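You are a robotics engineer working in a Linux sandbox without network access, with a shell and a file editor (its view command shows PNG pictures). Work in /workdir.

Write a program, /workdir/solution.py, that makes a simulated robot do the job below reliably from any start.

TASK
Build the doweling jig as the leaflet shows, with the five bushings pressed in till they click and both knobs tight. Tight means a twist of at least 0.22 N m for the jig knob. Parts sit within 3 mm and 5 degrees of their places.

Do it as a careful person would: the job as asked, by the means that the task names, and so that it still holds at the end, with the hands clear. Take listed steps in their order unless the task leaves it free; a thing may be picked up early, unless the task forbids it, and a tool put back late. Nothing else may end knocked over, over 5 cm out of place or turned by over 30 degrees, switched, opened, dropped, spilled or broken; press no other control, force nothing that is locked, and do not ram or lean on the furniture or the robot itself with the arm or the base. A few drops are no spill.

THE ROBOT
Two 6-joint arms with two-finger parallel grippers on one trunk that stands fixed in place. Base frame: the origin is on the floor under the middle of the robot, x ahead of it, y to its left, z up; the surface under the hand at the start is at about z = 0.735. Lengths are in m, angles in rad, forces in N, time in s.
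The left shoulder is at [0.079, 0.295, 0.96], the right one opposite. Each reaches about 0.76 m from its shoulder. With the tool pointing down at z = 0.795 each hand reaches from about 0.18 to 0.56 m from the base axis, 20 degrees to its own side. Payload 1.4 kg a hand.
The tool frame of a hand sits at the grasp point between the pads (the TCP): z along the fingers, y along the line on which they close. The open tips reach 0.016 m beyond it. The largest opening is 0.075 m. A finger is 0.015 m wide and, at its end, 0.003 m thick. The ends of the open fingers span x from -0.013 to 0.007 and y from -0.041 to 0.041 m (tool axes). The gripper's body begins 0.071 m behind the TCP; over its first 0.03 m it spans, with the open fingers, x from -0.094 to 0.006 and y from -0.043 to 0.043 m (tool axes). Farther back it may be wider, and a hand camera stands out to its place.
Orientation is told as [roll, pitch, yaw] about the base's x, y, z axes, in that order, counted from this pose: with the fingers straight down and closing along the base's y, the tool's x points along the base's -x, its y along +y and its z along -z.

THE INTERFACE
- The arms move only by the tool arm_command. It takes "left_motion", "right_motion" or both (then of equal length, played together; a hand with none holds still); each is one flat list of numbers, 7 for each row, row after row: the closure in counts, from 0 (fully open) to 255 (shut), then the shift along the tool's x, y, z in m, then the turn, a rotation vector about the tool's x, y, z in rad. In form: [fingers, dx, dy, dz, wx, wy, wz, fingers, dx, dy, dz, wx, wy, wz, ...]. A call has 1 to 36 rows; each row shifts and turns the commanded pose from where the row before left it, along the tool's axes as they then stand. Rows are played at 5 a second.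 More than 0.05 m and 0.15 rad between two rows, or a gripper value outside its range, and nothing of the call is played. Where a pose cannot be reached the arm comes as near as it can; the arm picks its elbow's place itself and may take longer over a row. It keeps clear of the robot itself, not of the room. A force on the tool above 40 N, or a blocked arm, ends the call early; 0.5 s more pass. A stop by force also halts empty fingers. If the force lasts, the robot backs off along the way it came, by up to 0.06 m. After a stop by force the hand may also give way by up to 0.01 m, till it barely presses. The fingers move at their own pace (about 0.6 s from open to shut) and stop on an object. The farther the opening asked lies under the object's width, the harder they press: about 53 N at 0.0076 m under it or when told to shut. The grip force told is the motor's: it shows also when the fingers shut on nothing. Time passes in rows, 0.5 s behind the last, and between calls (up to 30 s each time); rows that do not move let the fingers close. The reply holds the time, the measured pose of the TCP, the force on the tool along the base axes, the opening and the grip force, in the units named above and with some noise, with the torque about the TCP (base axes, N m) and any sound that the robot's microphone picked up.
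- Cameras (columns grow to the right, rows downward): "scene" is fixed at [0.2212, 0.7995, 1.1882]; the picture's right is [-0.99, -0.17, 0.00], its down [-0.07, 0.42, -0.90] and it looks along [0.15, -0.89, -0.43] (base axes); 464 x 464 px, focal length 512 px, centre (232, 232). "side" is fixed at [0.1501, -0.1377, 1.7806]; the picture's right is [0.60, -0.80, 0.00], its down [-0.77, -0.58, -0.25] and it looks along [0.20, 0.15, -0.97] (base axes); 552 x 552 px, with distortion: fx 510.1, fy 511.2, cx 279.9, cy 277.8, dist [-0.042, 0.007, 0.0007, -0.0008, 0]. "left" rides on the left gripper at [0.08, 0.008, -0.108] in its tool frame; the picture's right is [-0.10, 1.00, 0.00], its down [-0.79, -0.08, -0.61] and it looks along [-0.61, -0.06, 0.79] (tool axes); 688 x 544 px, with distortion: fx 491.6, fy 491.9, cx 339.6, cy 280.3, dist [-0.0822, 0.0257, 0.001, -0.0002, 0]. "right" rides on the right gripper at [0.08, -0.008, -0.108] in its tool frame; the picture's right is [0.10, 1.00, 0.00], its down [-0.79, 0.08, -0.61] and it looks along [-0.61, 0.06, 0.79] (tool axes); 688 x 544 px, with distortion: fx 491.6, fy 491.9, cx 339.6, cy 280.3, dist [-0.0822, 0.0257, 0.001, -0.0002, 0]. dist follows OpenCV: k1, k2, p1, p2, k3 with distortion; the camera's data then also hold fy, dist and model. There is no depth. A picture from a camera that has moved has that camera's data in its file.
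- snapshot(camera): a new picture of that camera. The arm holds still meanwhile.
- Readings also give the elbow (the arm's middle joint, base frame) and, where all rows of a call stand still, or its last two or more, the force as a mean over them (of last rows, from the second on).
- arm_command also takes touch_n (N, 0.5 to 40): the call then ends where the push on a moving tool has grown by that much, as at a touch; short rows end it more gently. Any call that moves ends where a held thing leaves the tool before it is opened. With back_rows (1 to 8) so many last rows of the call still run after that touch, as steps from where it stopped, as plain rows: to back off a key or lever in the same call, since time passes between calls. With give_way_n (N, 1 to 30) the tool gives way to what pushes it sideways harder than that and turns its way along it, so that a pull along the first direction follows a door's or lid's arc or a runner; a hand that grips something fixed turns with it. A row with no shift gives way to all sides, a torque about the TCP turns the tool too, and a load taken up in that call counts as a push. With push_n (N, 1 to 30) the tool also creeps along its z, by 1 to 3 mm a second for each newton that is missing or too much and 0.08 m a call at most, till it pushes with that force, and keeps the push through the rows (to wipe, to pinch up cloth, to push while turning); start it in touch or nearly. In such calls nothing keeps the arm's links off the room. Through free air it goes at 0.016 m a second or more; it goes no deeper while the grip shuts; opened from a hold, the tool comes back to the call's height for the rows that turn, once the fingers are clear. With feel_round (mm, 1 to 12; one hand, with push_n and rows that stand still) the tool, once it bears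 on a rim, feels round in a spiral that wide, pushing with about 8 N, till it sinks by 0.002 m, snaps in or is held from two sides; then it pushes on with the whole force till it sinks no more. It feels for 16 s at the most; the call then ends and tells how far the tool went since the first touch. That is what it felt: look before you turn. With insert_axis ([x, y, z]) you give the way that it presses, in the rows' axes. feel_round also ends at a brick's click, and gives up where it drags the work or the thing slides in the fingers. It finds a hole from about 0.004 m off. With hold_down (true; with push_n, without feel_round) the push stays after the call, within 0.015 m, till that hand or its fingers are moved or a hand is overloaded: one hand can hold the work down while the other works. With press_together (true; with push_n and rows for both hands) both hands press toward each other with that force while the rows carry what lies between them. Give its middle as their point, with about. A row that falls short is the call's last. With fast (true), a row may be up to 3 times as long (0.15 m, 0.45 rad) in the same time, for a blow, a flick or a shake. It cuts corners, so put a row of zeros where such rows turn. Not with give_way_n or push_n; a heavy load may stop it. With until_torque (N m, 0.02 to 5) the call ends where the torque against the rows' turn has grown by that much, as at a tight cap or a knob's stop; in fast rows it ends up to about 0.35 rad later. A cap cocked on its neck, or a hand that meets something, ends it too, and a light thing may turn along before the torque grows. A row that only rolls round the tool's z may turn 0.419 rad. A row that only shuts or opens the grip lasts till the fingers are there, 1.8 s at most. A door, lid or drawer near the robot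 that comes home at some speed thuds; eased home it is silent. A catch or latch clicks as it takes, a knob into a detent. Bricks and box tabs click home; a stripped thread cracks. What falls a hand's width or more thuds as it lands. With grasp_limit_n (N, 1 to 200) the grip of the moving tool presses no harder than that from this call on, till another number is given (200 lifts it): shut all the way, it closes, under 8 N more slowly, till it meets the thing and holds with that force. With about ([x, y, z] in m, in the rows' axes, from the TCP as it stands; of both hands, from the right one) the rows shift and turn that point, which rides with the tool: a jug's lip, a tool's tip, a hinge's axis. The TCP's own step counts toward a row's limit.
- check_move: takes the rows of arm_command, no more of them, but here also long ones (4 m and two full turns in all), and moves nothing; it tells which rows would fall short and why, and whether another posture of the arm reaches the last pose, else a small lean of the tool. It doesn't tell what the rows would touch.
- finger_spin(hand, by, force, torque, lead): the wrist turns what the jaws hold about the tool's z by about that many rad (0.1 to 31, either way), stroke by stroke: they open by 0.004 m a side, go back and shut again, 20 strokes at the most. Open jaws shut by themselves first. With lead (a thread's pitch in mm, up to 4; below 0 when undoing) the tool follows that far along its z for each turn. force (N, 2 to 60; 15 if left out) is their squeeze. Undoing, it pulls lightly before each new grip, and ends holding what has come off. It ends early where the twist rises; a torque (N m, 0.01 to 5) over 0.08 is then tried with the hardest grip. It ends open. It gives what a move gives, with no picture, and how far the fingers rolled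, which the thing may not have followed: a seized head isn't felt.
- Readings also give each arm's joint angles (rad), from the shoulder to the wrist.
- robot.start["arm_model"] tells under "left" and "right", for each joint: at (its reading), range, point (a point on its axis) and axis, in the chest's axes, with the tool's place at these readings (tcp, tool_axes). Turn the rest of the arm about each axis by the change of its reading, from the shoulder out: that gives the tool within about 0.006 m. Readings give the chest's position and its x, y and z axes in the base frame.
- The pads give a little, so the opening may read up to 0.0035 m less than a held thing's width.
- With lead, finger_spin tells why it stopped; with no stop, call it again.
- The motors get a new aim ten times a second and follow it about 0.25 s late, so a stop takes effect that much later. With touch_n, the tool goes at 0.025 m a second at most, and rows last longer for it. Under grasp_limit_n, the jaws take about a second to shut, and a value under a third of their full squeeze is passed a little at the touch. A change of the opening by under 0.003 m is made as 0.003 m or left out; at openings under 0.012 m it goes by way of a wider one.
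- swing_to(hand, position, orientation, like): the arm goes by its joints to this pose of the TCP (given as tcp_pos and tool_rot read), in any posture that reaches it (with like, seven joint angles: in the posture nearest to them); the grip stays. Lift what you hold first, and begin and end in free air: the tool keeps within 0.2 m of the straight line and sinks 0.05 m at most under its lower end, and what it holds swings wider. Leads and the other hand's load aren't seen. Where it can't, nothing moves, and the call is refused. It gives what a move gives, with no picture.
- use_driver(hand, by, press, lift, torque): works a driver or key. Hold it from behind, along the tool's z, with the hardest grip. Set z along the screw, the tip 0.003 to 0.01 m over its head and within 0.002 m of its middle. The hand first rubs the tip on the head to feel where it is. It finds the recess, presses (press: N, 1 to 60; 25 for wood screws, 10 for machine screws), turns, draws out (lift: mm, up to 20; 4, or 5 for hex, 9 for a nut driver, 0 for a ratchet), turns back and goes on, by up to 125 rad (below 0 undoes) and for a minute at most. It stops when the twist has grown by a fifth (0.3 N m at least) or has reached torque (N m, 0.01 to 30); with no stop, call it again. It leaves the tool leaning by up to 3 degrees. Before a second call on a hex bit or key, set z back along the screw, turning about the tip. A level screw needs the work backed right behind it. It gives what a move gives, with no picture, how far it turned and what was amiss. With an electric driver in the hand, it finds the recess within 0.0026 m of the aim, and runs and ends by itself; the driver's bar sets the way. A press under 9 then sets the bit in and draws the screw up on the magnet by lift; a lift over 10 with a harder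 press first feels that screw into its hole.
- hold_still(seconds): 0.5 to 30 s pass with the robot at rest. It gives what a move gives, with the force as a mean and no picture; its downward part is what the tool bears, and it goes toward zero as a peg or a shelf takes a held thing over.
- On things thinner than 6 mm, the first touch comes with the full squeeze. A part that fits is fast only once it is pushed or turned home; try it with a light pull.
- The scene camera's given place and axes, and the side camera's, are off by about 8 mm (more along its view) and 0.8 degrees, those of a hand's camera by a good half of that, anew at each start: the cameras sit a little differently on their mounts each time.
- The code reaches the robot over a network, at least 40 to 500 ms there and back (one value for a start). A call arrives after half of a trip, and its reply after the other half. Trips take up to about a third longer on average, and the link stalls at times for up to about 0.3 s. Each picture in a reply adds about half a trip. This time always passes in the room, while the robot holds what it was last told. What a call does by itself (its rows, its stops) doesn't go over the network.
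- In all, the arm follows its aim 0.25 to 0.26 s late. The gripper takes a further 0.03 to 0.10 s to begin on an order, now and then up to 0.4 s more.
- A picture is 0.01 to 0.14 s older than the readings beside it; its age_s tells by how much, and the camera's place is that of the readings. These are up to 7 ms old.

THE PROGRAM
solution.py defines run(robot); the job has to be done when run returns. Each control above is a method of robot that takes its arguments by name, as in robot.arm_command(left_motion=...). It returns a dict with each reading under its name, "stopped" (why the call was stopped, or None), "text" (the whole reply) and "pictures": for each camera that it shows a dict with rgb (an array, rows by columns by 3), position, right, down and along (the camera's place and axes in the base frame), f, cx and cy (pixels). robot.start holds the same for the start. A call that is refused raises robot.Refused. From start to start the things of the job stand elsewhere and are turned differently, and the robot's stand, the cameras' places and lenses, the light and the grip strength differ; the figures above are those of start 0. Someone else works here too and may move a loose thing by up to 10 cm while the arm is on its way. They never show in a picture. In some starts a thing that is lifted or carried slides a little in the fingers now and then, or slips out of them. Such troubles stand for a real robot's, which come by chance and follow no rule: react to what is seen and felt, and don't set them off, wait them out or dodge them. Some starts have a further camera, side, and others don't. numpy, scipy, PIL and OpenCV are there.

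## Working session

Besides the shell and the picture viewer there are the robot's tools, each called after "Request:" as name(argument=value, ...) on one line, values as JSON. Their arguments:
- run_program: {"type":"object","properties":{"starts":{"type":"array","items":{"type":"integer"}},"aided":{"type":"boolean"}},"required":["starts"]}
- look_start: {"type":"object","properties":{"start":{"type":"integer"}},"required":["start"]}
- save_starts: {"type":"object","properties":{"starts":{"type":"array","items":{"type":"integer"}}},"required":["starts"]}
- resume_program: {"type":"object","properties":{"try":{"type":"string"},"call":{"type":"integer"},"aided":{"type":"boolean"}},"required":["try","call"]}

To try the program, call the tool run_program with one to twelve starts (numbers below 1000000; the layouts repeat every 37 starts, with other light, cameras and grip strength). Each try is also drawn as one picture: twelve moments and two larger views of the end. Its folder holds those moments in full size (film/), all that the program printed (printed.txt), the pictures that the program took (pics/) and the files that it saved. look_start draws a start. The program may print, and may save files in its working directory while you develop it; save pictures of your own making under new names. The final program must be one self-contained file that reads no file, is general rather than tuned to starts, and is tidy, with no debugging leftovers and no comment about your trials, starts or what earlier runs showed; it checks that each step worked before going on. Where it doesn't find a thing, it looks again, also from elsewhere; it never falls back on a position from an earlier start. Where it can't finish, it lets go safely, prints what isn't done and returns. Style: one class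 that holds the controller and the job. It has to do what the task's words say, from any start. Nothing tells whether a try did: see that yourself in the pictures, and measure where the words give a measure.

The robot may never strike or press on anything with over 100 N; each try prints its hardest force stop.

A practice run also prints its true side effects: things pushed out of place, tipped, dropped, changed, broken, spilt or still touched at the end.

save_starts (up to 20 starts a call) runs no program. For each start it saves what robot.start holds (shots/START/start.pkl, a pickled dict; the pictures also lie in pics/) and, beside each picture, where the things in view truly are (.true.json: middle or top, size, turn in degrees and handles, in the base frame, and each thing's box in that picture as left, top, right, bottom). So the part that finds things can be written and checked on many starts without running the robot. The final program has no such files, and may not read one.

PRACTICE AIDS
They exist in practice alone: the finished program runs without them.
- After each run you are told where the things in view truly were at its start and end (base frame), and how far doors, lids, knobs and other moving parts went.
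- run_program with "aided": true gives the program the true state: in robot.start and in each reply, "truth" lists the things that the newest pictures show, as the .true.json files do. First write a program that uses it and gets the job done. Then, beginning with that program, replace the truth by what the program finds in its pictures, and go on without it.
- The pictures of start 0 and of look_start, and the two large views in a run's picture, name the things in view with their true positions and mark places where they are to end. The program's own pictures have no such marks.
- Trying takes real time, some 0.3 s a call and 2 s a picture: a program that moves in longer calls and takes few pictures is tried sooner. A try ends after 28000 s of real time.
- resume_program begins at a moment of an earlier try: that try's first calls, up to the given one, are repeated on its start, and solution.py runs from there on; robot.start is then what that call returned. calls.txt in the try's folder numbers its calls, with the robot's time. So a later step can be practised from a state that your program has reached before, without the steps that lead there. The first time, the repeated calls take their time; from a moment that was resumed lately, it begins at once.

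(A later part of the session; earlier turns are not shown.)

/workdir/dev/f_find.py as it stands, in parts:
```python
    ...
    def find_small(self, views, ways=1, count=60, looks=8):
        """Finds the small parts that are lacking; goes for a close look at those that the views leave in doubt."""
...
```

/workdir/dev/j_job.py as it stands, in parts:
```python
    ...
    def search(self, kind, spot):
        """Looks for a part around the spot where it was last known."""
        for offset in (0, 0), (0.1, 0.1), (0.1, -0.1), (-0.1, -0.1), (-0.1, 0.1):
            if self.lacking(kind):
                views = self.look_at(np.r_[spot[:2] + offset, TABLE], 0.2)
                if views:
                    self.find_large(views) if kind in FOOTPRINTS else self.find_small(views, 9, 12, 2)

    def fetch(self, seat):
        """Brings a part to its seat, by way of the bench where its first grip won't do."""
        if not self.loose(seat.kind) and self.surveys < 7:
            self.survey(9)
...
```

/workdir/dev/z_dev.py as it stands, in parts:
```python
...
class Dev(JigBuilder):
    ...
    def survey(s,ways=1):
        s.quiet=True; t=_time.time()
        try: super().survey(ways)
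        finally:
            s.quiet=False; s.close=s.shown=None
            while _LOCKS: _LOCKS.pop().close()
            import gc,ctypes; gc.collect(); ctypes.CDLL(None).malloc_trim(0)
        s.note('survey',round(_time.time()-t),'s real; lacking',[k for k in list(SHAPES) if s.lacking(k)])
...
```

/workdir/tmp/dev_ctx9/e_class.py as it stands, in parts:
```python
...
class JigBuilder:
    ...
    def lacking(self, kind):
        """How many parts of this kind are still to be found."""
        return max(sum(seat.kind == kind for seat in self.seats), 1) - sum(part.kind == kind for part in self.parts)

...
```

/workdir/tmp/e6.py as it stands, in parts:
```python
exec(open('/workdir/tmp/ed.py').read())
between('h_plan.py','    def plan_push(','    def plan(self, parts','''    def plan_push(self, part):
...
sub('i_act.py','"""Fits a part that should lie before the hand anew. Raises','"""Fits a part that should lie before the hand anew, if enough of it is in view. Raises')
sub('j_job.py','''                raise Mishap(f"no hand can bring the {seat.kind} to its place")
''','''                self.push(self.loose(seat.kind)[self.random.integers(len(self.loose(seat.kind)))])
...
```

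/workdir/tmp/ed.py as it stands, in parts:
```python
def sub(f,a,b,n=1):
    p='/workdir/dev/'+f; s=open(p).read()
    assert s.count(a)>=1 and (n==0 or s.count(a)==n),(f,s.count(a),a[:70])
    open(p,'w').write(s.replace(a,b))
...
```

```bash
cd /workdir && cat dev/h_plan.py dev/e_class.py
```

```text
    # ------------------------------------------------------------ planning

    def room(self, points, slack, but=()):
        """The least room that each set of points has, beyond its slack, from the bench and the things on it.
        To the left and right of all that is known lie the low things of other benches."""
        flat = points.reshape(-1, 3)
        inside = np.minimum(flat[:, 1] - self.span[0], self.span[1] - flat[:, 1]) + 0.06
        room = np.minimum(flat[:, 2] - TABLE, 0.05).clip(None, np.maximum(flat[:, 2] - TABLE - 0.045, inside))
        near = flat[:, 0] < 0.23
        room[near] = np.minimum(room[near], distance_to(PLINTH, flat[near]) + 4 * MM)
        for part in self.parts:
            if part not in but:
                frame = self.where(part)
                near = ((flat - frame[:3, 3])**2).sum(1) < (RADIUS[part.kind] + 0.035)**2
                if near.any():
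                    room[near] = np.minimum(room[near], distance_to(part.shape, local(frame, flat[near])))
        return (room.reshape(points.shape[:-1]) - slack).min(-1)

    def margin(self, hand, tools):
        """How far the arm is from the ends of its range with the tool truly at these poses."""
        return joint_margin(solve_joints(hand, inverse(self.trunk(hand)) @ tools) - self.calibration[hand][:6])

    def rate(self, hand, tools, width, part, rise, aslant=False):
        """The cost of each pose for the hand, opened so wide: infinite where it is out of reach or something is in the
        way. The hand comes from rise above it or, if aslant, along its fingers."""
        width = np.broadcast_to(width, tools.shape[:-2]).ravel()
        _, first, back = np.unique(np.c_[tools.reshape(-1, 16), width].round(4) + 0.0, axis=0, return_index=True, return_inverse=True)
        way = np.repeat(tools.reshape(-1, 4, 4)[first, None], 3, 1)
        away = -way[:, :1, :3, 2] if aslant else UP
        way[..., :3, 3] += 4 * MM * UP + away * np.array([[0], [min(0.02, rise / 2)], [rise]])
        margin, lean = self.margin(hand, way).min(1), np.arccos(-way[:, 0, 2, 2].clip(-1, 1))
        cost, reached = np.full(len(way), np.inf), np.flatnonzero((margin > 0.035) & (lean < 66 * DEG))
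        shut, slack = gripper_points(0)
        opening = gripper_points(1)[0] - shut
        for some in np.array_split(reached, len(reached) // 200 + 1):
            points = shut + opening * width[first[some], None, None, None]
            room = self.room(points @ way[some, :, :3, :3].swapaxes(-1, -2) + way[some, :, None, :3, 3], slack, [part]).min(1)
            cost[some] = np.where(room > 0, np.maximum(1.5 - room / (2.5 * MM), 0), np.inf)
        steep = way[:, 0, 2, :3] @ self.mount[hand][:3, 3] / norm(self.mount[hand][:3, 3])
        cost += np.maximum(1.5 - 6 * margin, 0) + lean**2 + 5 * np.maximum(0.45 - steep, 0)
        for tool in (tool for who, tool in self.shunned if who == hand):
            cost += 2 * np.exp(-(((way[:, 0] - tool) * (3, 3, 3, 25))**2).sum((1, 2)))
        return cost[back.ravel()].reshape(tools.shape[:-2])

    def allows(self, move, tools):
        """Whether the hand can bring the held part to these poses."""
        points, slack = gripper_points(move.width + 2 * LET_GO)
        room = self.room(np.array([place(tool, points) for tool in tools]), slack, [move.part])
        return self.margin(move.hand, np.array(tools)).min() > 0.01 and room.min() > -7 * MM

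    def taking_costs(self, hand, part, grip, frames, wanted=True):
        """For the part at each of these frames: the cost of taking it by each grip, from above and aslant."""
        usable = np.broadcast_to(wanted, grip.cost.shape)
        costs = np.full((2, len(frames), len(usable)), np.inf)
        for aslant in (0, 1)[:1 + (len(frames) == 1)]:
            tools = frames[:, None] @ grip.take[usable]
            eyes = (tools @ self.mount[hand])[..., :3, 3] + 0.03 * (-tools[..., :3, 2] if aslant else UP)
            blind = self.hidden(eyes.reshape(-1, 3), frames[0, :3, 3], None, part).reshape(eyes.shape[:2])
            cost = self.rate(hand, tools, grip.width[usable] + 2 * GAP, part, HOVER, aslant)
            costs[aslant][:, usable] = cost + 0.3 * aslant + 3 * blind
        return costs + grip.cost

    def placing_costs(self, hand, part, grip, frames, rise, wanted):
        """The cost of setting the part down at each of these frames in each grip."""
        costs, wanted = np.full((len(frames), len(wanted)), np.inf), wanted & (grip.firm | (frames[0, 2, 2] < 0.5))
        costs[:, wanted] = self.rate(hand, frames[:, None] @ grip.hold[wanted], grip.width[wanted] + 2 * LET_GO, part, rise)
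        if part.kind == "knob" and frames[0, 2, 3] > TABLE + BAR_TOP * MM:
            costs += np.isinf(np.roll(costs, 3, 0)) + 0.5 * np.isinf(np.roll(costs, 6, 0))
        return costs

    def cheapest(self, part, taking, frames, rise, onward=0.0):
        """The cheapest move of the part, in one grip, to one of the frames."""
        grip, best = rest_of(part).grip, Record(cost=np.inf)
        for hand in HANDS:
            first = taking[hand].min(0)
            total = self.placing_costs(hand, part, grip, frames, rise, np.isfinite(first)) + first + np.reshape(onward, (-1, 1))
            if total.min() < best.cost:
                goal, index = np.unravel_index(total.argmin(), total.shape)
                best = Record(cost=total.min(), part=part, hand=hand, take=grip.take[index], hold=grip.hold[index],
                              width=grip.width[index], least=grip.least[index], aslant=taking[hand][:, index].argmin(),
                              roll=norm((grip.take - grip.hold)[index, 2, :3]), goal=goal, stage=None)
        return best

    def free_spots(self, part):
        """Spots on the bench, well apart, that are handy and clear enough to set the part down."""
        spots = np.array([(x, y, TABLE + 0.008) for x in np.arange(0.26, 0.53, 0.015) for y in np.arange(-0.5, 0.33, 0.015)])
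        spots = spots[[cv2.pointPolygonTest(self.bench_area, spot[:2], False) > 0 for spot in spots]]
        clear = np.min([distance_to(other.shape, local(self.where(other), spots)) for other in self.parts if other is not part], 0)
        rating, chosen = np.minimum(clear, 0.065) - 0.12 * np.hypot(spots[:, 0] - 0.36, 0.4 * (spots[:, 1] - part.frame[1, 3])), []
        for index in np.argsort(-rating):
            if clear[index] > 0.026 and all(norm(spots[index] - spot) > 0.05 for spot in chosen):
                chosen.append(spots[index])
        return [spot * (1, 1, 0) for spot in chosen]

    def plan_push(self, part):
        """The best way to push the part to where it is easier to take: its cost, the hand, its first pose and its shift."""
        body, best = place(part.frame, points_on(part.shape)), (np.inf, None, None, None)
        middle = np.r_[(body.min(0) + body.max(0))[:2] / 2, TABLE + 4 * MM]
        body[:, 2] = body[:, 2].clip(TABLE + 4 * MM)
        ways = np.array([rot_z(turn * DEG)[:, 0] for turn in range(0, 360, 20)])
        tools, frames = poking(range(-60, 31, 15), (0, -20, 20, -38, 38, -48, 48, -56, 56)), np.array([shifted(part.frame, PUSH * way) for way in ways])
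        onward = np.min([self.taking_costs(hand, part, rest_of(part).grip, frames).min((0, 2)) for hand in HANDS], 0)
        for way, cost in zip(ways, np.minimum(onward, 12) + self.random.random(len(ways))):
            if self.room(np.array([body + share * PUSH * way for share in (0.5, 1)]), MM, [part]).min() > 0:
                first, shift = shifted(tools, middle + (((body - middle) @ way).min() - 0.013) * way), (PUSH + 0.008) * way
                for hand in HANDS:
                    costs = cost + self.rate(hand, first, 0, None, 0.035) + self.rate(hand, shifted(first, shift), 0, part, 0.035)
                    best = min(best, (costs.min(), hand, first[costs.argmin()], shift), key=lambda push: push[0])
        return best

    def plan(self, parts, goals, rise):
        """The best next move to bring one of the parts to one of the goals: straight there, or first to a spot
        on the bench where either hand can take it in a better grip."""
        taking = [{hand: self.taking_costs(hand, part, rest_of(part).grip, part.frame[None])[:, 0] for hand in HANDS} for part in parts]
        best = min((self.cheapest(part, costs, goals, rise) for part, costs in zip(parts, taking)), key=lambda move: move.cost)
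        ways = RESTS[parts[0].kind][:2] * int(best.cost >= DEAR)
        for way, (part, costs) in product(ways, zip(parts, taking)):
            if not np.isfinite(list(costs.values())).any() or way is not ways[0] and best.cost < 2 * DEAR:
                continue
            last = {hand: self.placing_costs(hand, part, way.grip, goals, rise, np.isfinite(way.grip.cost)).min(0) for hand in HANDS}
            for tried, spot in enumerate(self.free_spots(part)):
                if best.cost < DEAR - 1.5 + 0.25 * tried:
                    break
                frames, body = laid_out(way, spot), points_on(part.shape)
                frames = frames[self.room(np.array([place(frame, body) + 0.012 * UP for frame in frames]), 8 * MM, [part]) > 0]
                if len(frames):
                    onward = np.min([(self.taking_costs(hand, part, way.grip, frames, np.isfinite(last[hand]))[0] + last[hand]).min(1)
                                     for hand in HANDS], 0)
                    good = np.argsort(onward)[:8]
                    move = self.cheapest(part, costs, frames[good], HOVER, onward[good] + DETOUR)
                    if move.cost < best.cost:
                        best, move.stage = move, frames[good[move.goal]]
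        return best
def new_part(kind, frame=None, parent=None):
    """A thing on the bench. Its frame counts from its parent: the base frame (None), a hand or the bed."""
    return Record(identity=object(), kind=kind, shape=SHAPES.get(kind), frame=frame, parent=parent, slot=None)


def on_bench(shift, turn):
    """The spread of a pose that is free only along the bench."""
    return np.array([shift, shift, 0.4 * MM, 0.1 * DEG, 0.1 * DEG, turn])


class Mishap(Exception):
    """A step that did not work."""


class Lost(Mishap):
    """A part is no longer where it was believed to be."""

    def __init__(self, part, message):
        super().__init__(message)
        self.part = part


class JigBuilder:
    """The controller and the job."""

    def __init__(self, robot):
        self.robot, self.reading = robot, robot.start
        self.random = np.random.default_rng(0)
        self.parts, self.closure = [], dict.fromkeys(HANDS, 0)
        self.command = {hand: self.read_tool(hand) for hand in HANDS}
        self.calibration = {hand: CALIBRATION_MEAN.copy() for hand in HANDS}
        self.slots = dict(zip(HANDS, np.arange(2 * TRUNK.stop).reshape(2, -1)))
        self.doubt = np.diag(np.tile(CALIBRATION_SPREAD**2, 2)) + np.tile(np.diag(SHARED_SPREAD**2), (2, 2))
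        self.play_taken_at = {hand: self.joints(hand) for hand in HANDS}
        self.bed, self.tied = self.add(new_part("bed", pose((0, 0, TABLE))), on_bench(0.1, 0.5)), set()
        self.seats, self.shunned, self.heard = seats(), [], ""
        self.surveys, self.span, self.bench_area, self.carried = 0, (-0.3, 0.1), None, None
        self.mount = {}
        for hand in HANDS:
            picture = robot.start["pictures"][hand]
            axes = Rotation.from_matrix(np.c_[picture["right"], picture["down"], picture["along"]]).as_matrix()
            self.mount[hand] = inverse(self.read_tool(hand)) @ pose(picture["position"], axes)

    # ------------------------------------------------------------ what is believed

    def read_tool(self, hand):
        roll, pitch, yaw = self.reading[hand + "_tool_rot"]
        return pose(self.reading[hand + "_tcp_pos"], rot_z(yaw) @ rot_y(pitch) @ rot_x(roll) @ DOWN)

    def joints(self, hand):
        return solve_joints(hand, self.read_tool(hand))

    def trunk(self, hand):
        return twisted(CHEST, self.calibration[hand][TRUNK]) @ inverse(CHEST)

    def true_chain(self, hand, joints):
        return chain(hand, joints + error_basis(hand, joints) @ self.calibration[hand], self.trunk(hand))

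    def joints_for(self, hand, tool):
        """The joint readings at which the tool truly has this pose."""
        joints = solve_joints(hand, inverse(self.trunk(hand)) @ tool)
        return joints - error_basis(hand, joints) @ self.calibration[hand]

    def tool(self, hand):
        """Where the tool truly is, as far as it is known."""
        return self.true_chain(hand, self.joints(hand))[0]

    def camera_on(self, hand):
        return twisted(self.mount[hand], self.calibration[hand][MOUNT])

    def camera(self, view):
        return self.true_chain(view.hand, view.joints)[0] @ self.camera_on(view.hand)

    def origin(self, part, view=None):
        """The frame that the part's own counts from."""
        if part.parent is None:
            return np.eye(4)
        if part.parent is self.bed:
            return self.bed.frame
        return self.true_chain(view.hand, view.joints)[0] if view and view.hand == part.parent else self.tool(part.parent)

    def where(self, part, view=None):
        return self.origin(part, view) @ part.frame

    def add(self, part, spread):
        part.slot = len(self.doubt) + np.arange(6)
        self.doubt = np.pad(self.doubt, (0, 6))
        self.parts.append(part)
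        self.forget(part, spread)
        return part

    def loose(self, kind):
        """The known parts of this kind that have no seat yet."""
        return [part for part in self.parts if part.kind == kind and all(seat.part is not part for seat in self.seats)]

    def lacking(self, kind):
        """How many parts of this kind are still to be found."""
        return max(sum(seat.kind == kind for seat in self.seats), 1) - sum(part.kind == kind for part in self.parts)

    def forget(self, part, spread):
        """Starts the part's pose anew, with this spread of its shifts and turns."""
        self.doubt[part.slot] = self.doubt[:, part.slot] = 0
        self.loosen(part, spread)

    def loosen(self, part, spread):
        self.doubt[part.slot, part.slot] += np.square(spread)

    def renew_play(self, hand, joints):
        """The farther the joints have gone, the less their last play says about the present one."""
        kept = 0.8 * np.exp(-abs(joints - self.play_taken_at[hand]).max() / 0.15)
        slot = self.slots[hand][PLAY]
        self.play_taken_at[hand] = joints
        self.calibration[hand][PLAY] *= kept
        self.doubt[slot] *= kept
        self.doubt[:, slot] *= kept
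        self.doubt[slot, slot] += (1 - kept**2) * JOINT_PLAY**2

    def influence(self, view, part):
        """How the part moves (v, w) before the camera with each unknown."""
        hand, slot = view.hand, self.slots[view.hand]
        tool, points, directions = self.true_chain(hand, view.joints)
        out = np.zeros((6, len(self.doubt)))
        if part.parent != hand:
            out[:, slot] = -np.c_[np.cross(points, directions), directions].T @ error_basis(hand, view.joints)
            out[:, slot[TRUNK]] = -screws(CHEST[:3, 3], np.eye(3))
        out[:, slot[MOUNT]] = -screws(place(tool, self.camera_on(hand)[:3, 3]), tool[:3, :3])
        if part.slot is not None:
            out[:, part.slot] = screws(self.where(part, view)[:3, 3], self.origin(part, view)[:3, :3])
        if part.parent is self.bed:
            out[:, self.bed.slot] = screws(self.bed.frame[:3, 3], np.eye(3))
        return out

    def belief(self):
        return dict(self.calibration), [part.frame for part in self.parts]

    def believe(self, belief, change):
        for hand in HANDS:
            self.calibration[hand] = belief[0][hand] + change[self.slots[hand]]
        for part, frame in zip(self.parts, belief[1]):
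            part.frame = twisted(frame, change[part.slot])

    def memory(self):
        return deepcopy((self.belief(), self.doubt, self.play_taken_at))

    def recall(self, memory):
        belief, self.doubt, self.play_taken_at = deepcopy(memory)
        self.believe(belief, np.zeros(len(self.doubt)))

    # ------------------------------------------------------------ seeing

    def make_view(self, hand, picture):
        view = develop(picture)
        view.hand, view.joints, view.width = hand, self.joints(hand), self.reading[hand + "_gripper_width"]
        return view

    def mask_gripper(self, view, fingers=True):
        camera = self.camera_on(view.hand)
        view.free[:], view.fields = 0, {}
        view.free[6:-6, 6:-6] = 1
        body = np.array([[x, y, z] for x, z in ((8, -52), (8, -95), (-70, -66)) for y in (-90, 90)]) * MM
        for corners in [body] + [finger_corners(view.width, side) for side in (-1, 1) if fingers]:
            paint_out(view.free, project(view, camera, corners), 9)

    def visible_edges(self, view, part):
        """The part's edge points and tangents that nothing known hides, in its own frame, and their share of all."""
        if part.kind == "fingers":
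            return *finger_edges(view.width), 1.0
        camera, frame = self.camera(view), self.where(part, view)
        eye = camera[:3, 3]
        step = max(norm(eye - frame[:3, 3]), 0.15) / (70 if RADIUS[part.kind] > 0.05 else 180)
        points, tangents = edges_from(part.shape, local(frame, eye), step)
        spots = place(frame, points)
        shown = in_view(view, project(view, camera, spots))
        shown[shown] = ~self.hidden(spots[shown], eye, view, part)
        return points[shown], tangents[shown], shown.mean()

    def hidden(self, spots, eye, view, but=None):
        """Which of the spots lie behind the robot's plinth or a known thing."""
        behind = crossed(PLINTH, spots, eye, 3 * MM)
        if len(spots):
            middle = spots.mean(0)
            sight, size = eye - middle, np.linalg.norm(spots - middle, axis=1).max()
            for other in self.parts:
                there = self.where(other, view)
                away = there[:3, 3] - middle
                away -= sight * np.clip(away @ sight / (sight @ sight), 0, 1)
                if other is not but and away @ away < (size + RADIUS[other.kind])**2:
                    behind |= crossed(other.shape, local(there, spots), local(there, eye))
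        return behind

    def sight(self, view, part, needed=0.4):
        """Fits the part to the picture's edges and, if enough of them are there, takes in what that tells
        of the part and of the arm. Returns the share of its edges that were found."""
        before, change = self.belief(), np.zeros(len(self.doubt))
        *edges, _ = self.visible_edges(view, part)
        if len(edges[0]) < 15:
            return 0.0
        camera, influence = self.camera(view), self.influence(view, part)
        spots, pixels, normals = trace(view, camera, self.where(part, view), *edges)
        motion = pixel_motion(view, camera, spots)
        whiten = np.linalg.cholesky(np.einsum("nik,nil->kl", motion, motion) / len(spots) + 1e-6 * np.eye(6)).T
        sizes, shapes = np.linalg.eigh(whiten @ influence @ self.doubt @ influence.T @ whiten.T)
        if sizes[-1] > 1:
            shapes, sizes = shapes[:, sizes > 0.1], np.sqrt(sizes[sizes > 0.1])
            amounts = best_shift(view, pixels, normals, motion @ np.linalg.solve(whiten, shapes * sizes), self.random)
            change = self.doubt @ influence.T @ whiten.T @ shapes @ (amounts / sizes)
        for reach in 4, 3, 3, 2, 2:
            self.believe(before, change)
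            if reach != 2:
                *edges, _ = self.visible_edges(view, part)
            if len(edges[0]) < 15:
                share = 0.0
                break
            camera, influence = self.camera(view), self.influence(view, part)
            spots, pixels, normals = trace(view, camera, self.where(part, view), *edges)
            offset, weight = find_edges(view, pixels, normals, reach)
            swell = np.tanh(((pixels - pixels.mean(0)) * normals).sum(1) / 3)
            left = offset - swell * np.clip((weight * swell) @ offset / (weight @ swell**2 + 1), -SWELL, SWELL)
            share = float((weight * np.exp(-0.5 * (left / 1.2)**2)).mean())
            weight = weight / (1 + (3 * left / reach)**2) * 4 * min(1, 40 / len(offset))
            slope = np.einsum("ni,nik->nk", normals, pixel_motion(view, camera, spots))
            weighed = slope.T * weight - np.outer(slope.T @ (weight * swell), weight * swell) / (weight @ swell**2 + (0.4 * SWELL)**-2)
            firmness, lever = weighed @ slope, self.doubt @ influence.T
            gain = lever @ np.linalg.inv(np.eye(6) + firmness @ influence @ lever)
            change = gain @ (weighed @ offset + firmness @ influence @ change)
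        self.believe(before, change * (share >= needed))
        if share >= needed:
            self.doubt -= gain @ firmness @ lever.T
            self.doubt = (self.doubt + self.doubt.T) / 2
        return share

    def nudge(self, view, part, frame):
        """Takes in that the view shows the part roughly at this frame."""
        now, lever = self.where(part, view), self.doubt @ self.influence(view, part).T
        basis = screws(now[:3, 3], np.eye(3))
        rough = basis @ np.diag(np.repeat([6 * MM, 3 * DEG], 3)**2) @ basis.T
        gain = lever @ np.linalg.inv(self.influence(view, part) @ lever + rough)
        self.believe(self.belief(), gain @ basis @ twist_between(now, frame))
        self.doubt = self.doubt - gain @ lever.T

    def fit_camera(self, views):
        """Finds how a hand's camera sits by the open fingers, which alone stay sharp in the mean of its views."""
        hand, before, fits = views[0].hand, self.memory(), []
        mean = Record(**{**vars(views[0]), "tones": np.mean([view.tones for view in views], 0), "free": views[0].free.copy()})
        for nearer in np.arange(-24, 25, 8) * MM:
            self.recall(before)
            self.calibration[hand][MOUNT][:3] = nearer * self.mount[hand][:3, 2]
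            self.mask_gripper(mean, fingers=False)
            fits.append((self.sight(mean, new_part("fingers", np.eye(4), hand)) - abs(nearer), self.memory()))
        self.recall(max(fits, key=lambda fit: fit[0])[1])
        for view in views:
            self.mask_gripper(view)

    def fit_lengthwise(self, view, part):
        """Shifts a long part along itself to where its ends and holes fit best. Returns whether they are borne out."""
        points, tangents, _ = self.visible_edges(view, part)
        across = abs(tangents[:, 0]) < 0.7
        if across.sum() < 5:
            return True
        frame, camera, shifts = self.where(part, view), self.camera(view), np.arange(-14, 14.1, 0.5) * MM
        spots, _, normals = trace(view, camera, frame, points[across], tangents[across])
        scores = field_score(view, 1.5, project(view, camera, spots + shifts[:, None, None] * frame[:3, 0]), normals)
        best = np.argmax(scores * (1 - abs(shifts) / 0.035))
        part.frame = part.frame @ pose((shifts[best] * (scores[best] > 0.3), 0, 0))
        return scores[best] > 0.3
```

```bash
cd /workdir && cat dev/z_dev.py dev/x_full.py; tail -3 tmp/mem.txt; cat tmp/t13.py; ps aux | head -20
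```

```text
# ==== development only ====
import pickle as _pk, time as _time, os as _os, re as _re
np.set_printoptions(precision=2, suppress=True, linewidth=170)
class Spy:
    def __init__(s, robot, n=0):
        s.r=robot; s.start=robot.start; s.Refused=robot.Refused; s.n=n; s.f=open('log.pkl','wb'); s.put('start',{},robot.start); s.truth=robot.start.get('truth')
    def put(s,name,kw,o):
        o=dict(o); o['pictures']={k:{a:b for a,b in p.items() if a!='rgb'} for k,p in o.get('pictures',{}).items()}; o.pop('arm_model',None)
        _pk.dump((s.n,name,kw,o),s.f); s.f.flush()
    def __getattr__(s,name):
        def f(**kw):
            o=getattr(s.r,name)(**kw); s.n+=1; s.put(name,kw,o)
            if o.get('truth'): s.truth=o['truth']
            return o
        return f
START=int(_re.findall(r'start(\d+)',_os.getcwd())[-1]) if 'start' in _os.getcwd() else 0
_NAMES={'jig bed':'bed','jig fence':'fence','jig stop':'stop','guide bar':'bar','turned spacer':'spacer','thick jig washer':'washer','small drill bushing':'small bushing','medium drill bushing':'medium bushing','large drill bushing':'large bushing','jig knob':'knob','bushing holder':'holder'}
_LOCKS=[]; _NOTES=open('notes.txt','w')
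class Dev(JigBuilder):
    def find_bed(s,views):
        import fcntl
        if not _LOCKS: _LOCKS.append(open(f'/tmp/lock{START%3}','w')); fcntl.flock(_LOCKS[0],fcntl.LOCK_EX)
        super().find_bed(views)
    quiet=False; trace_calls=False
    def note(s,*a): print(f"[{s.robot.n} {s.reading['t']:.0f}s]",*a,file=_NOTES,flush=True)
    def call(s,control,**kw):
        r=super().call(control,**kw); extra=[l for l in s.reading['text'].split('\n') if not _re.match(r'(t:|left_|right_|chest|left joints|right joints|stops so far)',l)]
        if r or extra: s.note('  !',control,r,extra)
        s.watch()
        return r
    def sight(s,view,part,needed=0.4):
        a=s.where(part,view); t=s.true_chain(view.hand,view.joints)[0]; r=super().sight(view,part,needed); b=s.where(part,view); t2=s.true_chain(view.hand,view.joints)[0]
        if not s.quiet:
            d=twist_between(inverse(t)@a,inverse(t2)@b); s.note(f'  sight {part.kind} {r:.2f} in tool',d[:3]/MM,d[3:]/DEG)
            s.shown=(view,)
            if part.kind not in('bed','spacer') or part.parent is not s.bed and part is not s.bed or r<.7: s.draw(view)
        return r
    def draw(s,view):
        im=view.rgb[...,::-1].copy()
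        for p in s.parts:
            e=s.visible_edges(view,p)[:2]
            if len(e[0]):
                for u in trace(view,s.camera(view),s.where(p,view),*e)[1]: cv2.circle(im,tuple(int(k) for k in np.round(u).clip(-9,1e4)),0,(255,0,255),-1)
        cv2.imwrite(f'v{view.n:03d}.jpg',im[::-1,::-1],[1,93])
    def look(s,hand):
        v=super().look(hand); v.n=s.robot.n
        if not s.quiet: _pk.dump((s.state(),{k:x for k,x in vars(v).items() if k in('hand','joints','width','focal','centre','rgb','n')}),open(f'view{v.n:03d}.pkl','wb'))
        return v
    def state(s):
        return _pk.dumps({k:v for k,v in vars(s).items() if k not in('robot','reading','shown','views','close')}|{'reading':{k:v for k,v in s.reading.items() if k not in('pictures','arm_model')}})
    def checkpoint(s,tag):
        open(f'cp{s.robot.n:03d}.pkl','wb').write(s.state()); s.note('== checkpoint',tag)
    @classmethod
    def restore(c,robot,run,n):
        s=c.__new__(c); s.robot=Spy(robot,n); vars(s).update(_pk.load(open(f'/workdir/runs/{run}/cp{n:03d}.pkl','rb')))
        for p in s.parts: p.shape=SHAPES.get(p.kind,p.shape)
        if not hasattr(s,'command'): s.command={h:s.read_tool(h) for h in HANDS}
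        return s
    seen_truth={}
    def watch(s):
        pass
    def true_of(s,part):
        T=[t for t in s.robot.truth or [] if _NAMES.get(t['name'])==part.kind]
        if not T: return ''
        t=min(T,key=lambda t:norm(t['centre']-s.where(part)[:3,3])); return f"TRUE {t['centre']} y{t['yaw']} t{t['tilt']}"
    def survey(s,ways=1):
        s.quiet=True; t=_time.time()
        try: super().survey(ways)
        finally:
            s.quiet=False; s.close=s.shown=None
            while _LOCKS: _LOCKS.pop().close()
            import gc,ctypes; gc.collect(); ctypes.CDLL(None).malloc_trim(0)
        s.note('survey',round(_time.time()-t),'s real; lacking',[k for k in list(SHAPES) if s.lacking(k)])
    def look_at(s,spot,d):
        q=s.quiet; s.quiet=False; V=super().look_at(spot,d); s.quiet=q; s.note('  look_at',spot,d,[v.hand for v in V]); s.close=V; return V
    def best_sightings(s,views,spot,kinds,ways=1):
        r=super().best_sightings(views,spot,kinds,ways)
        if len(views)==1 and r and r[0].score>.2: s.note('   sightings',spot[:2],[(k.kind[:6],round(float(k.score),2)) for k in r[:3]])
        return r
    def accept(s,views,g):
        q=s.quiet; s.quiet=len(views)>1; super().accept(views,g); s.quiet=q; s.note('  found',g.kind,round(float(g.score),2),s.parts[-1].frame[:3,3]*1000)
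    def identify(s,views,kind,frames,reach):
        r=super().identify(views,kind,frames,reach); s.last_score=r.score; return r
    last_score=-1
    def plan_push(s,part):
        r=super().plan_push(part); s.note('plan_push',r[0],r[1],r[3],s.true_of(part)); return r
    def holds_fast(s,hand):
        a=s.tool(hand)[2,3]; r=super().holds_fast(hand); s.note('  pull',r,f'{(s.tool(hand)[2,3]-a)/MM:.1f}',s.reading[hand+'_force'],s.true_of(s.carried.part),[(t['centre'],t['tilt']) for t in s.robot.truth or [] if t['name']=='jig bed']); return r
    def refind(s,view,part):
        try: super().refind(view,part)
        finally: s.note('  refind',part.kind,round(float(s.last_score),2),s.true_of(part))
    def plan(s,parts,goals,rise):
        t=_time.time(); m=super().plan(parts,goals,rise)
        if np.isfinite(m.cost): s.note('plan',m.part.kind,m.hand,f'cost {m.cost:.1f} stage',m.stage is not None and m.stage[:2,3],f'lean {np.arccos(-(s.where(m.part)@m.take)[2,2])/DEG:.0f}>{np.arccos(-m.hold[2,2])/DEG:.0f} roll {m.roll/DEG:.0f} aslant {m.aslant} {_time.time()-t:.0f}s')
        return m
    def pick(s,m):
        try: super().pick(m)
        finally: s.note('  picked',m.part.kind,f"width {s.reading[m.hand+'_gripper_width']/MM:.1f}/{m.width/MM:.0f}",s.reading[m.hand+'_grasp_force'])
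    bias=0
    def feed(s,m,goal,entry,end,*a):
        n=s.robot.n; e=twist_between(goal,s.where(m.part)); b=np.zeros(3)
        if s.bias and not a and not hasattr(m,'biased'):
            m.biased=1; b=s.bias*MM*rot_z(s.random.uniform(0,7))[:,0]; goal=shifted(goal,b); s.settle(m.hand,shifted(goal,(entry+2*MM)*UP)@inverse(m.part.frame),.6*MM,1.5*MM)
        s.track=[]; s.tracked=(m,goal); h=super().feed(m,goal,entry,end,*a); s.tracked=None; e2=twist_between(goal,s.where(m.part))
        s.note(f'  feed {s.robot.n-n} calls from',e[:3]/MM,e[3:]/DEG,'to',e2[:3]/MM,s.reading[m.hand+'_force'],s.true_of(m.part))
        s.note('   track',m.part.kind,'bias',b[:2]/MM,' '.join(s.track)); return h
    tracked=None
    def play(s,rows,rest=1,**o):
        r=super().play(rows,rest,**o)
        if s.tracked:
            m,goal=s.tracked; ends=leading_points(m.part.kind); d=(place(s.where(m.part),ends)-place(goal,ends))/MM
            s.track.append(f"S({d[:,0].mean():.1f},{d[:,1].mean():.1f}){d[:,2].max():.1f}" if len(rows[m.hand])>6 else f"{d[:,2].max():.1f}")
        return r
    def stroke(s,hand,axis,angle,piece,force,limit):
        r=super().stroke(hand,axis,angle,piece,force,limit); s.note(f'  stroke {r[0]/DEG:.0f}/{angle/DEG:.0f} F{force}',r[1],[(t['centre'][2],t['yaw']) for t in s.robot.truth or [] if t['name']=='jig bed' or t['name']=='jig knob' and t['centre'][2]>.8]); return r
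    def lean_on(s,hand,tools,point,force,rest=2,**o):
        r=super().lean_on(hand,tools,point,force,rest,**o)
        if s.closure[hand]==255 and s.reading[hand+'_gripper_width']<0.01: s.note('  press',force,s.reading[hand+'_force'],(s.tool(hand)-tools[0])[:3,3]/MM,f'lean {np.arccos(-tools[0][2,2])/DEG:.0f}')
        return r
    def fit(s,seat):
        if not seat.done: s.checkpoint(seat.kind); super().fit(seat)
    def find_all(s):
        if s.bench_area is None: super().find_all()
    def recover(s,m,seat):
        s.note('MISHAP',m); super().recover(m,seat)
    def check_hold(s,m):
        g=m.grasp; q=s.quiet; v=super().check_hold(m)
        if m.grasp is not g: t=twist_between(g,m.grasp); s.note('  SLID',t[:3]/MM,t[3:]/DEG,s.true_of(m.part))
        return v
def run(robot):
    import traceback
    J=Dev(Spy(robot))
    try: J.build()
    except Exception: print(traceback.format_exc()[-700:])
    
09:09:32 376 0.20
09:10:32 371 0.13
09:11:32 440 0.46
exec(open('/workdir/dev/lab.py').read())
for s in map(int,sys.argv[1:]):
    J=truth_scene(s); out=[]; t0=time.time()
    for S in seats():
        goals=J.bed.frame@S.frames; lift=0.006*('bushing' in S.kind)+0.008*(S.kind=='knob'); goals[:,2,3]+=lift
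        c=[p for p in J.parts if p.kind==S.kind and p.parent is None]
        if not c: out.append(S.kind[:3]+':none'); continue
        for k in range(3):
            m=J.plan(c,goals,S.entry+0.012-lift)
            if np.isfinite(m.cost) and m.stage is not None: m.part.frame=m.stage; out.append(f'[{m.hand[0]}{m.cost:.1f}>')
            else: break
        p=m.part if np.isfinite(m.cost) else c[0]
        if not np.isfinite(m.cost): out.append(f'**{S.kind}{p.frame[:2,3]} take:'+''.join(h[0] for h in HANDS if np.isfinite(J.taking_costs(h,p,rest_of(p).grip,p.frame[None])).any()))
        else: out.append(f"{m.hand[0]}{m.cost:.1f}"+f"({np.arccos(-m.hold[2,2])/DEG*np.sign(-m.hold[2,0]):.0f})"*(S.kind in HEADS))
        p.parent=J.bed; p.frame=S.frames[0]
    print(s,' '.join(out),f'{time.time()-t0:.0f}s',flush=True)
USER       PID %CPU %MEM    VSZ   RSS TTY      STAT START   TIME COMMAND
root         1  0.5  0.3  67476 14364 ?        S<Ll Dec26   3:37 /process_api --firecracker-init --addr 0.0.0.0:2024 --max-ws-buffer-size 32768 --block-local-connections --log-vsock-port 5002 --control-vsock-port 5001 --listen-vsock-port 2024 --tcp-readiness-only --auth-required
root         2  0.0  0.0      0     0 ?        S    Dec26   0:00 [kthreadd]
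root         3  0.0  0.0      0     0 ?        S    Dec26   0:00 [pool_workqueue_release]
root         4  0.0  0.0      0     0 ?        I<   Dec26   0:00 [kworker/R-rcu_gp]
root         5  0.0  0.0      0     0 ?        I<   Dec26   0:00 [kworker/R-sync_wq]
root         6  0.0  0.0      0     0 ?        I<   Dec26   0:00 [kworker/R-kvfree_rcu_reclaim]
root         7  0.0  0.0      0     0 ?        I<   Dec26   0:00 [kworker/R-slub_flushwq]
root         8  0.0  0.0      0     0 ?        I<   Dec26   0:00 [kworker/R-netns]
root        10  0.0  0.0      0     0 ?        I<   Dec26   0:00 [kworker/0:0H-kblockd]
root        13  0.0  0.0      0     0 ?        I<   Dec26   0:00 [kworker/R-mm_percpu_wq]
root        14  0.0  0.0      0     0 ?        S    Dec26   0:00 [ksoftirqd/0]
root        15  0.0  0.0      0     0 ?        I    Dec26   0:05 [rcu_preempt]
root        16  0.0  0.0      0     0 ?        S    Dec26   0:00 [rcu_exp_par_gp_kthread_worker/0]
root        17  0.0  0.0      0     0 ?        S    Dec26   0:00 [rcu_exp_gp_kthread_worker]
root        18  0.0  0.0      0     0 ?        S    Dec26   0:00 [migration/0]
root        19  0.0  0.0      0     0 ?        I<   Dec26   0:00 [kworker/R-vmap_drain]
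root        20  0.0  0.0      0     0 ?        I<   Dec26   0:00 [kworker/R-vmap_drain_helpers]
root        21  0.0  0.0      0     0 ?        S    Dec26   0:00 [cpuhp/0]
root        22  0.0  0.0      0     0 ?        S    Dec26   0:00 [cpuhp/1]
```

```bash
cd /workdir && cat > tmp/e7.py <<'EOF'
exec(open('/workdir/tmp/ed.py').read())
sub('j_job.py','''        """Looks for a part around the spot where it was last known."""''','''        """Looks for a part around the spot where it was last known, and then all over the bench."""''')
sub('j_job.py','''self.find_small(views, 9, 12, 2)

''','''self.find_small(views, 9, 12, 2)
        if self.lacking(kind) and self.surveys < 7:
            self.survey(9)

''')
EOF
python3 tmp/e7.py && export OMP_NUM_THREADS=1 && ./mk.sh x_full && timeout 500 python3 tmp/t13.py 24 25 && cp -r dev tmp/dev_ctx10
```

```text
24 r1.7 r0.6 l0.0 l0.7 r0.0 l1.2(-50) l1.2(-50) l0.0(0) r1.4(-50) [l2.7> r1.2(-50) r0.1 r0.7 r0.2 r0.0 15s
25 r0.2 r0.6 l0.0 l1.5 r0.0 r3.4(-60) l1.2(-50) l0.6(25) r3.2(-60) [l4.3> l1.7(-50) r0.4 r0.0 r0.4 r0.0 20s
```

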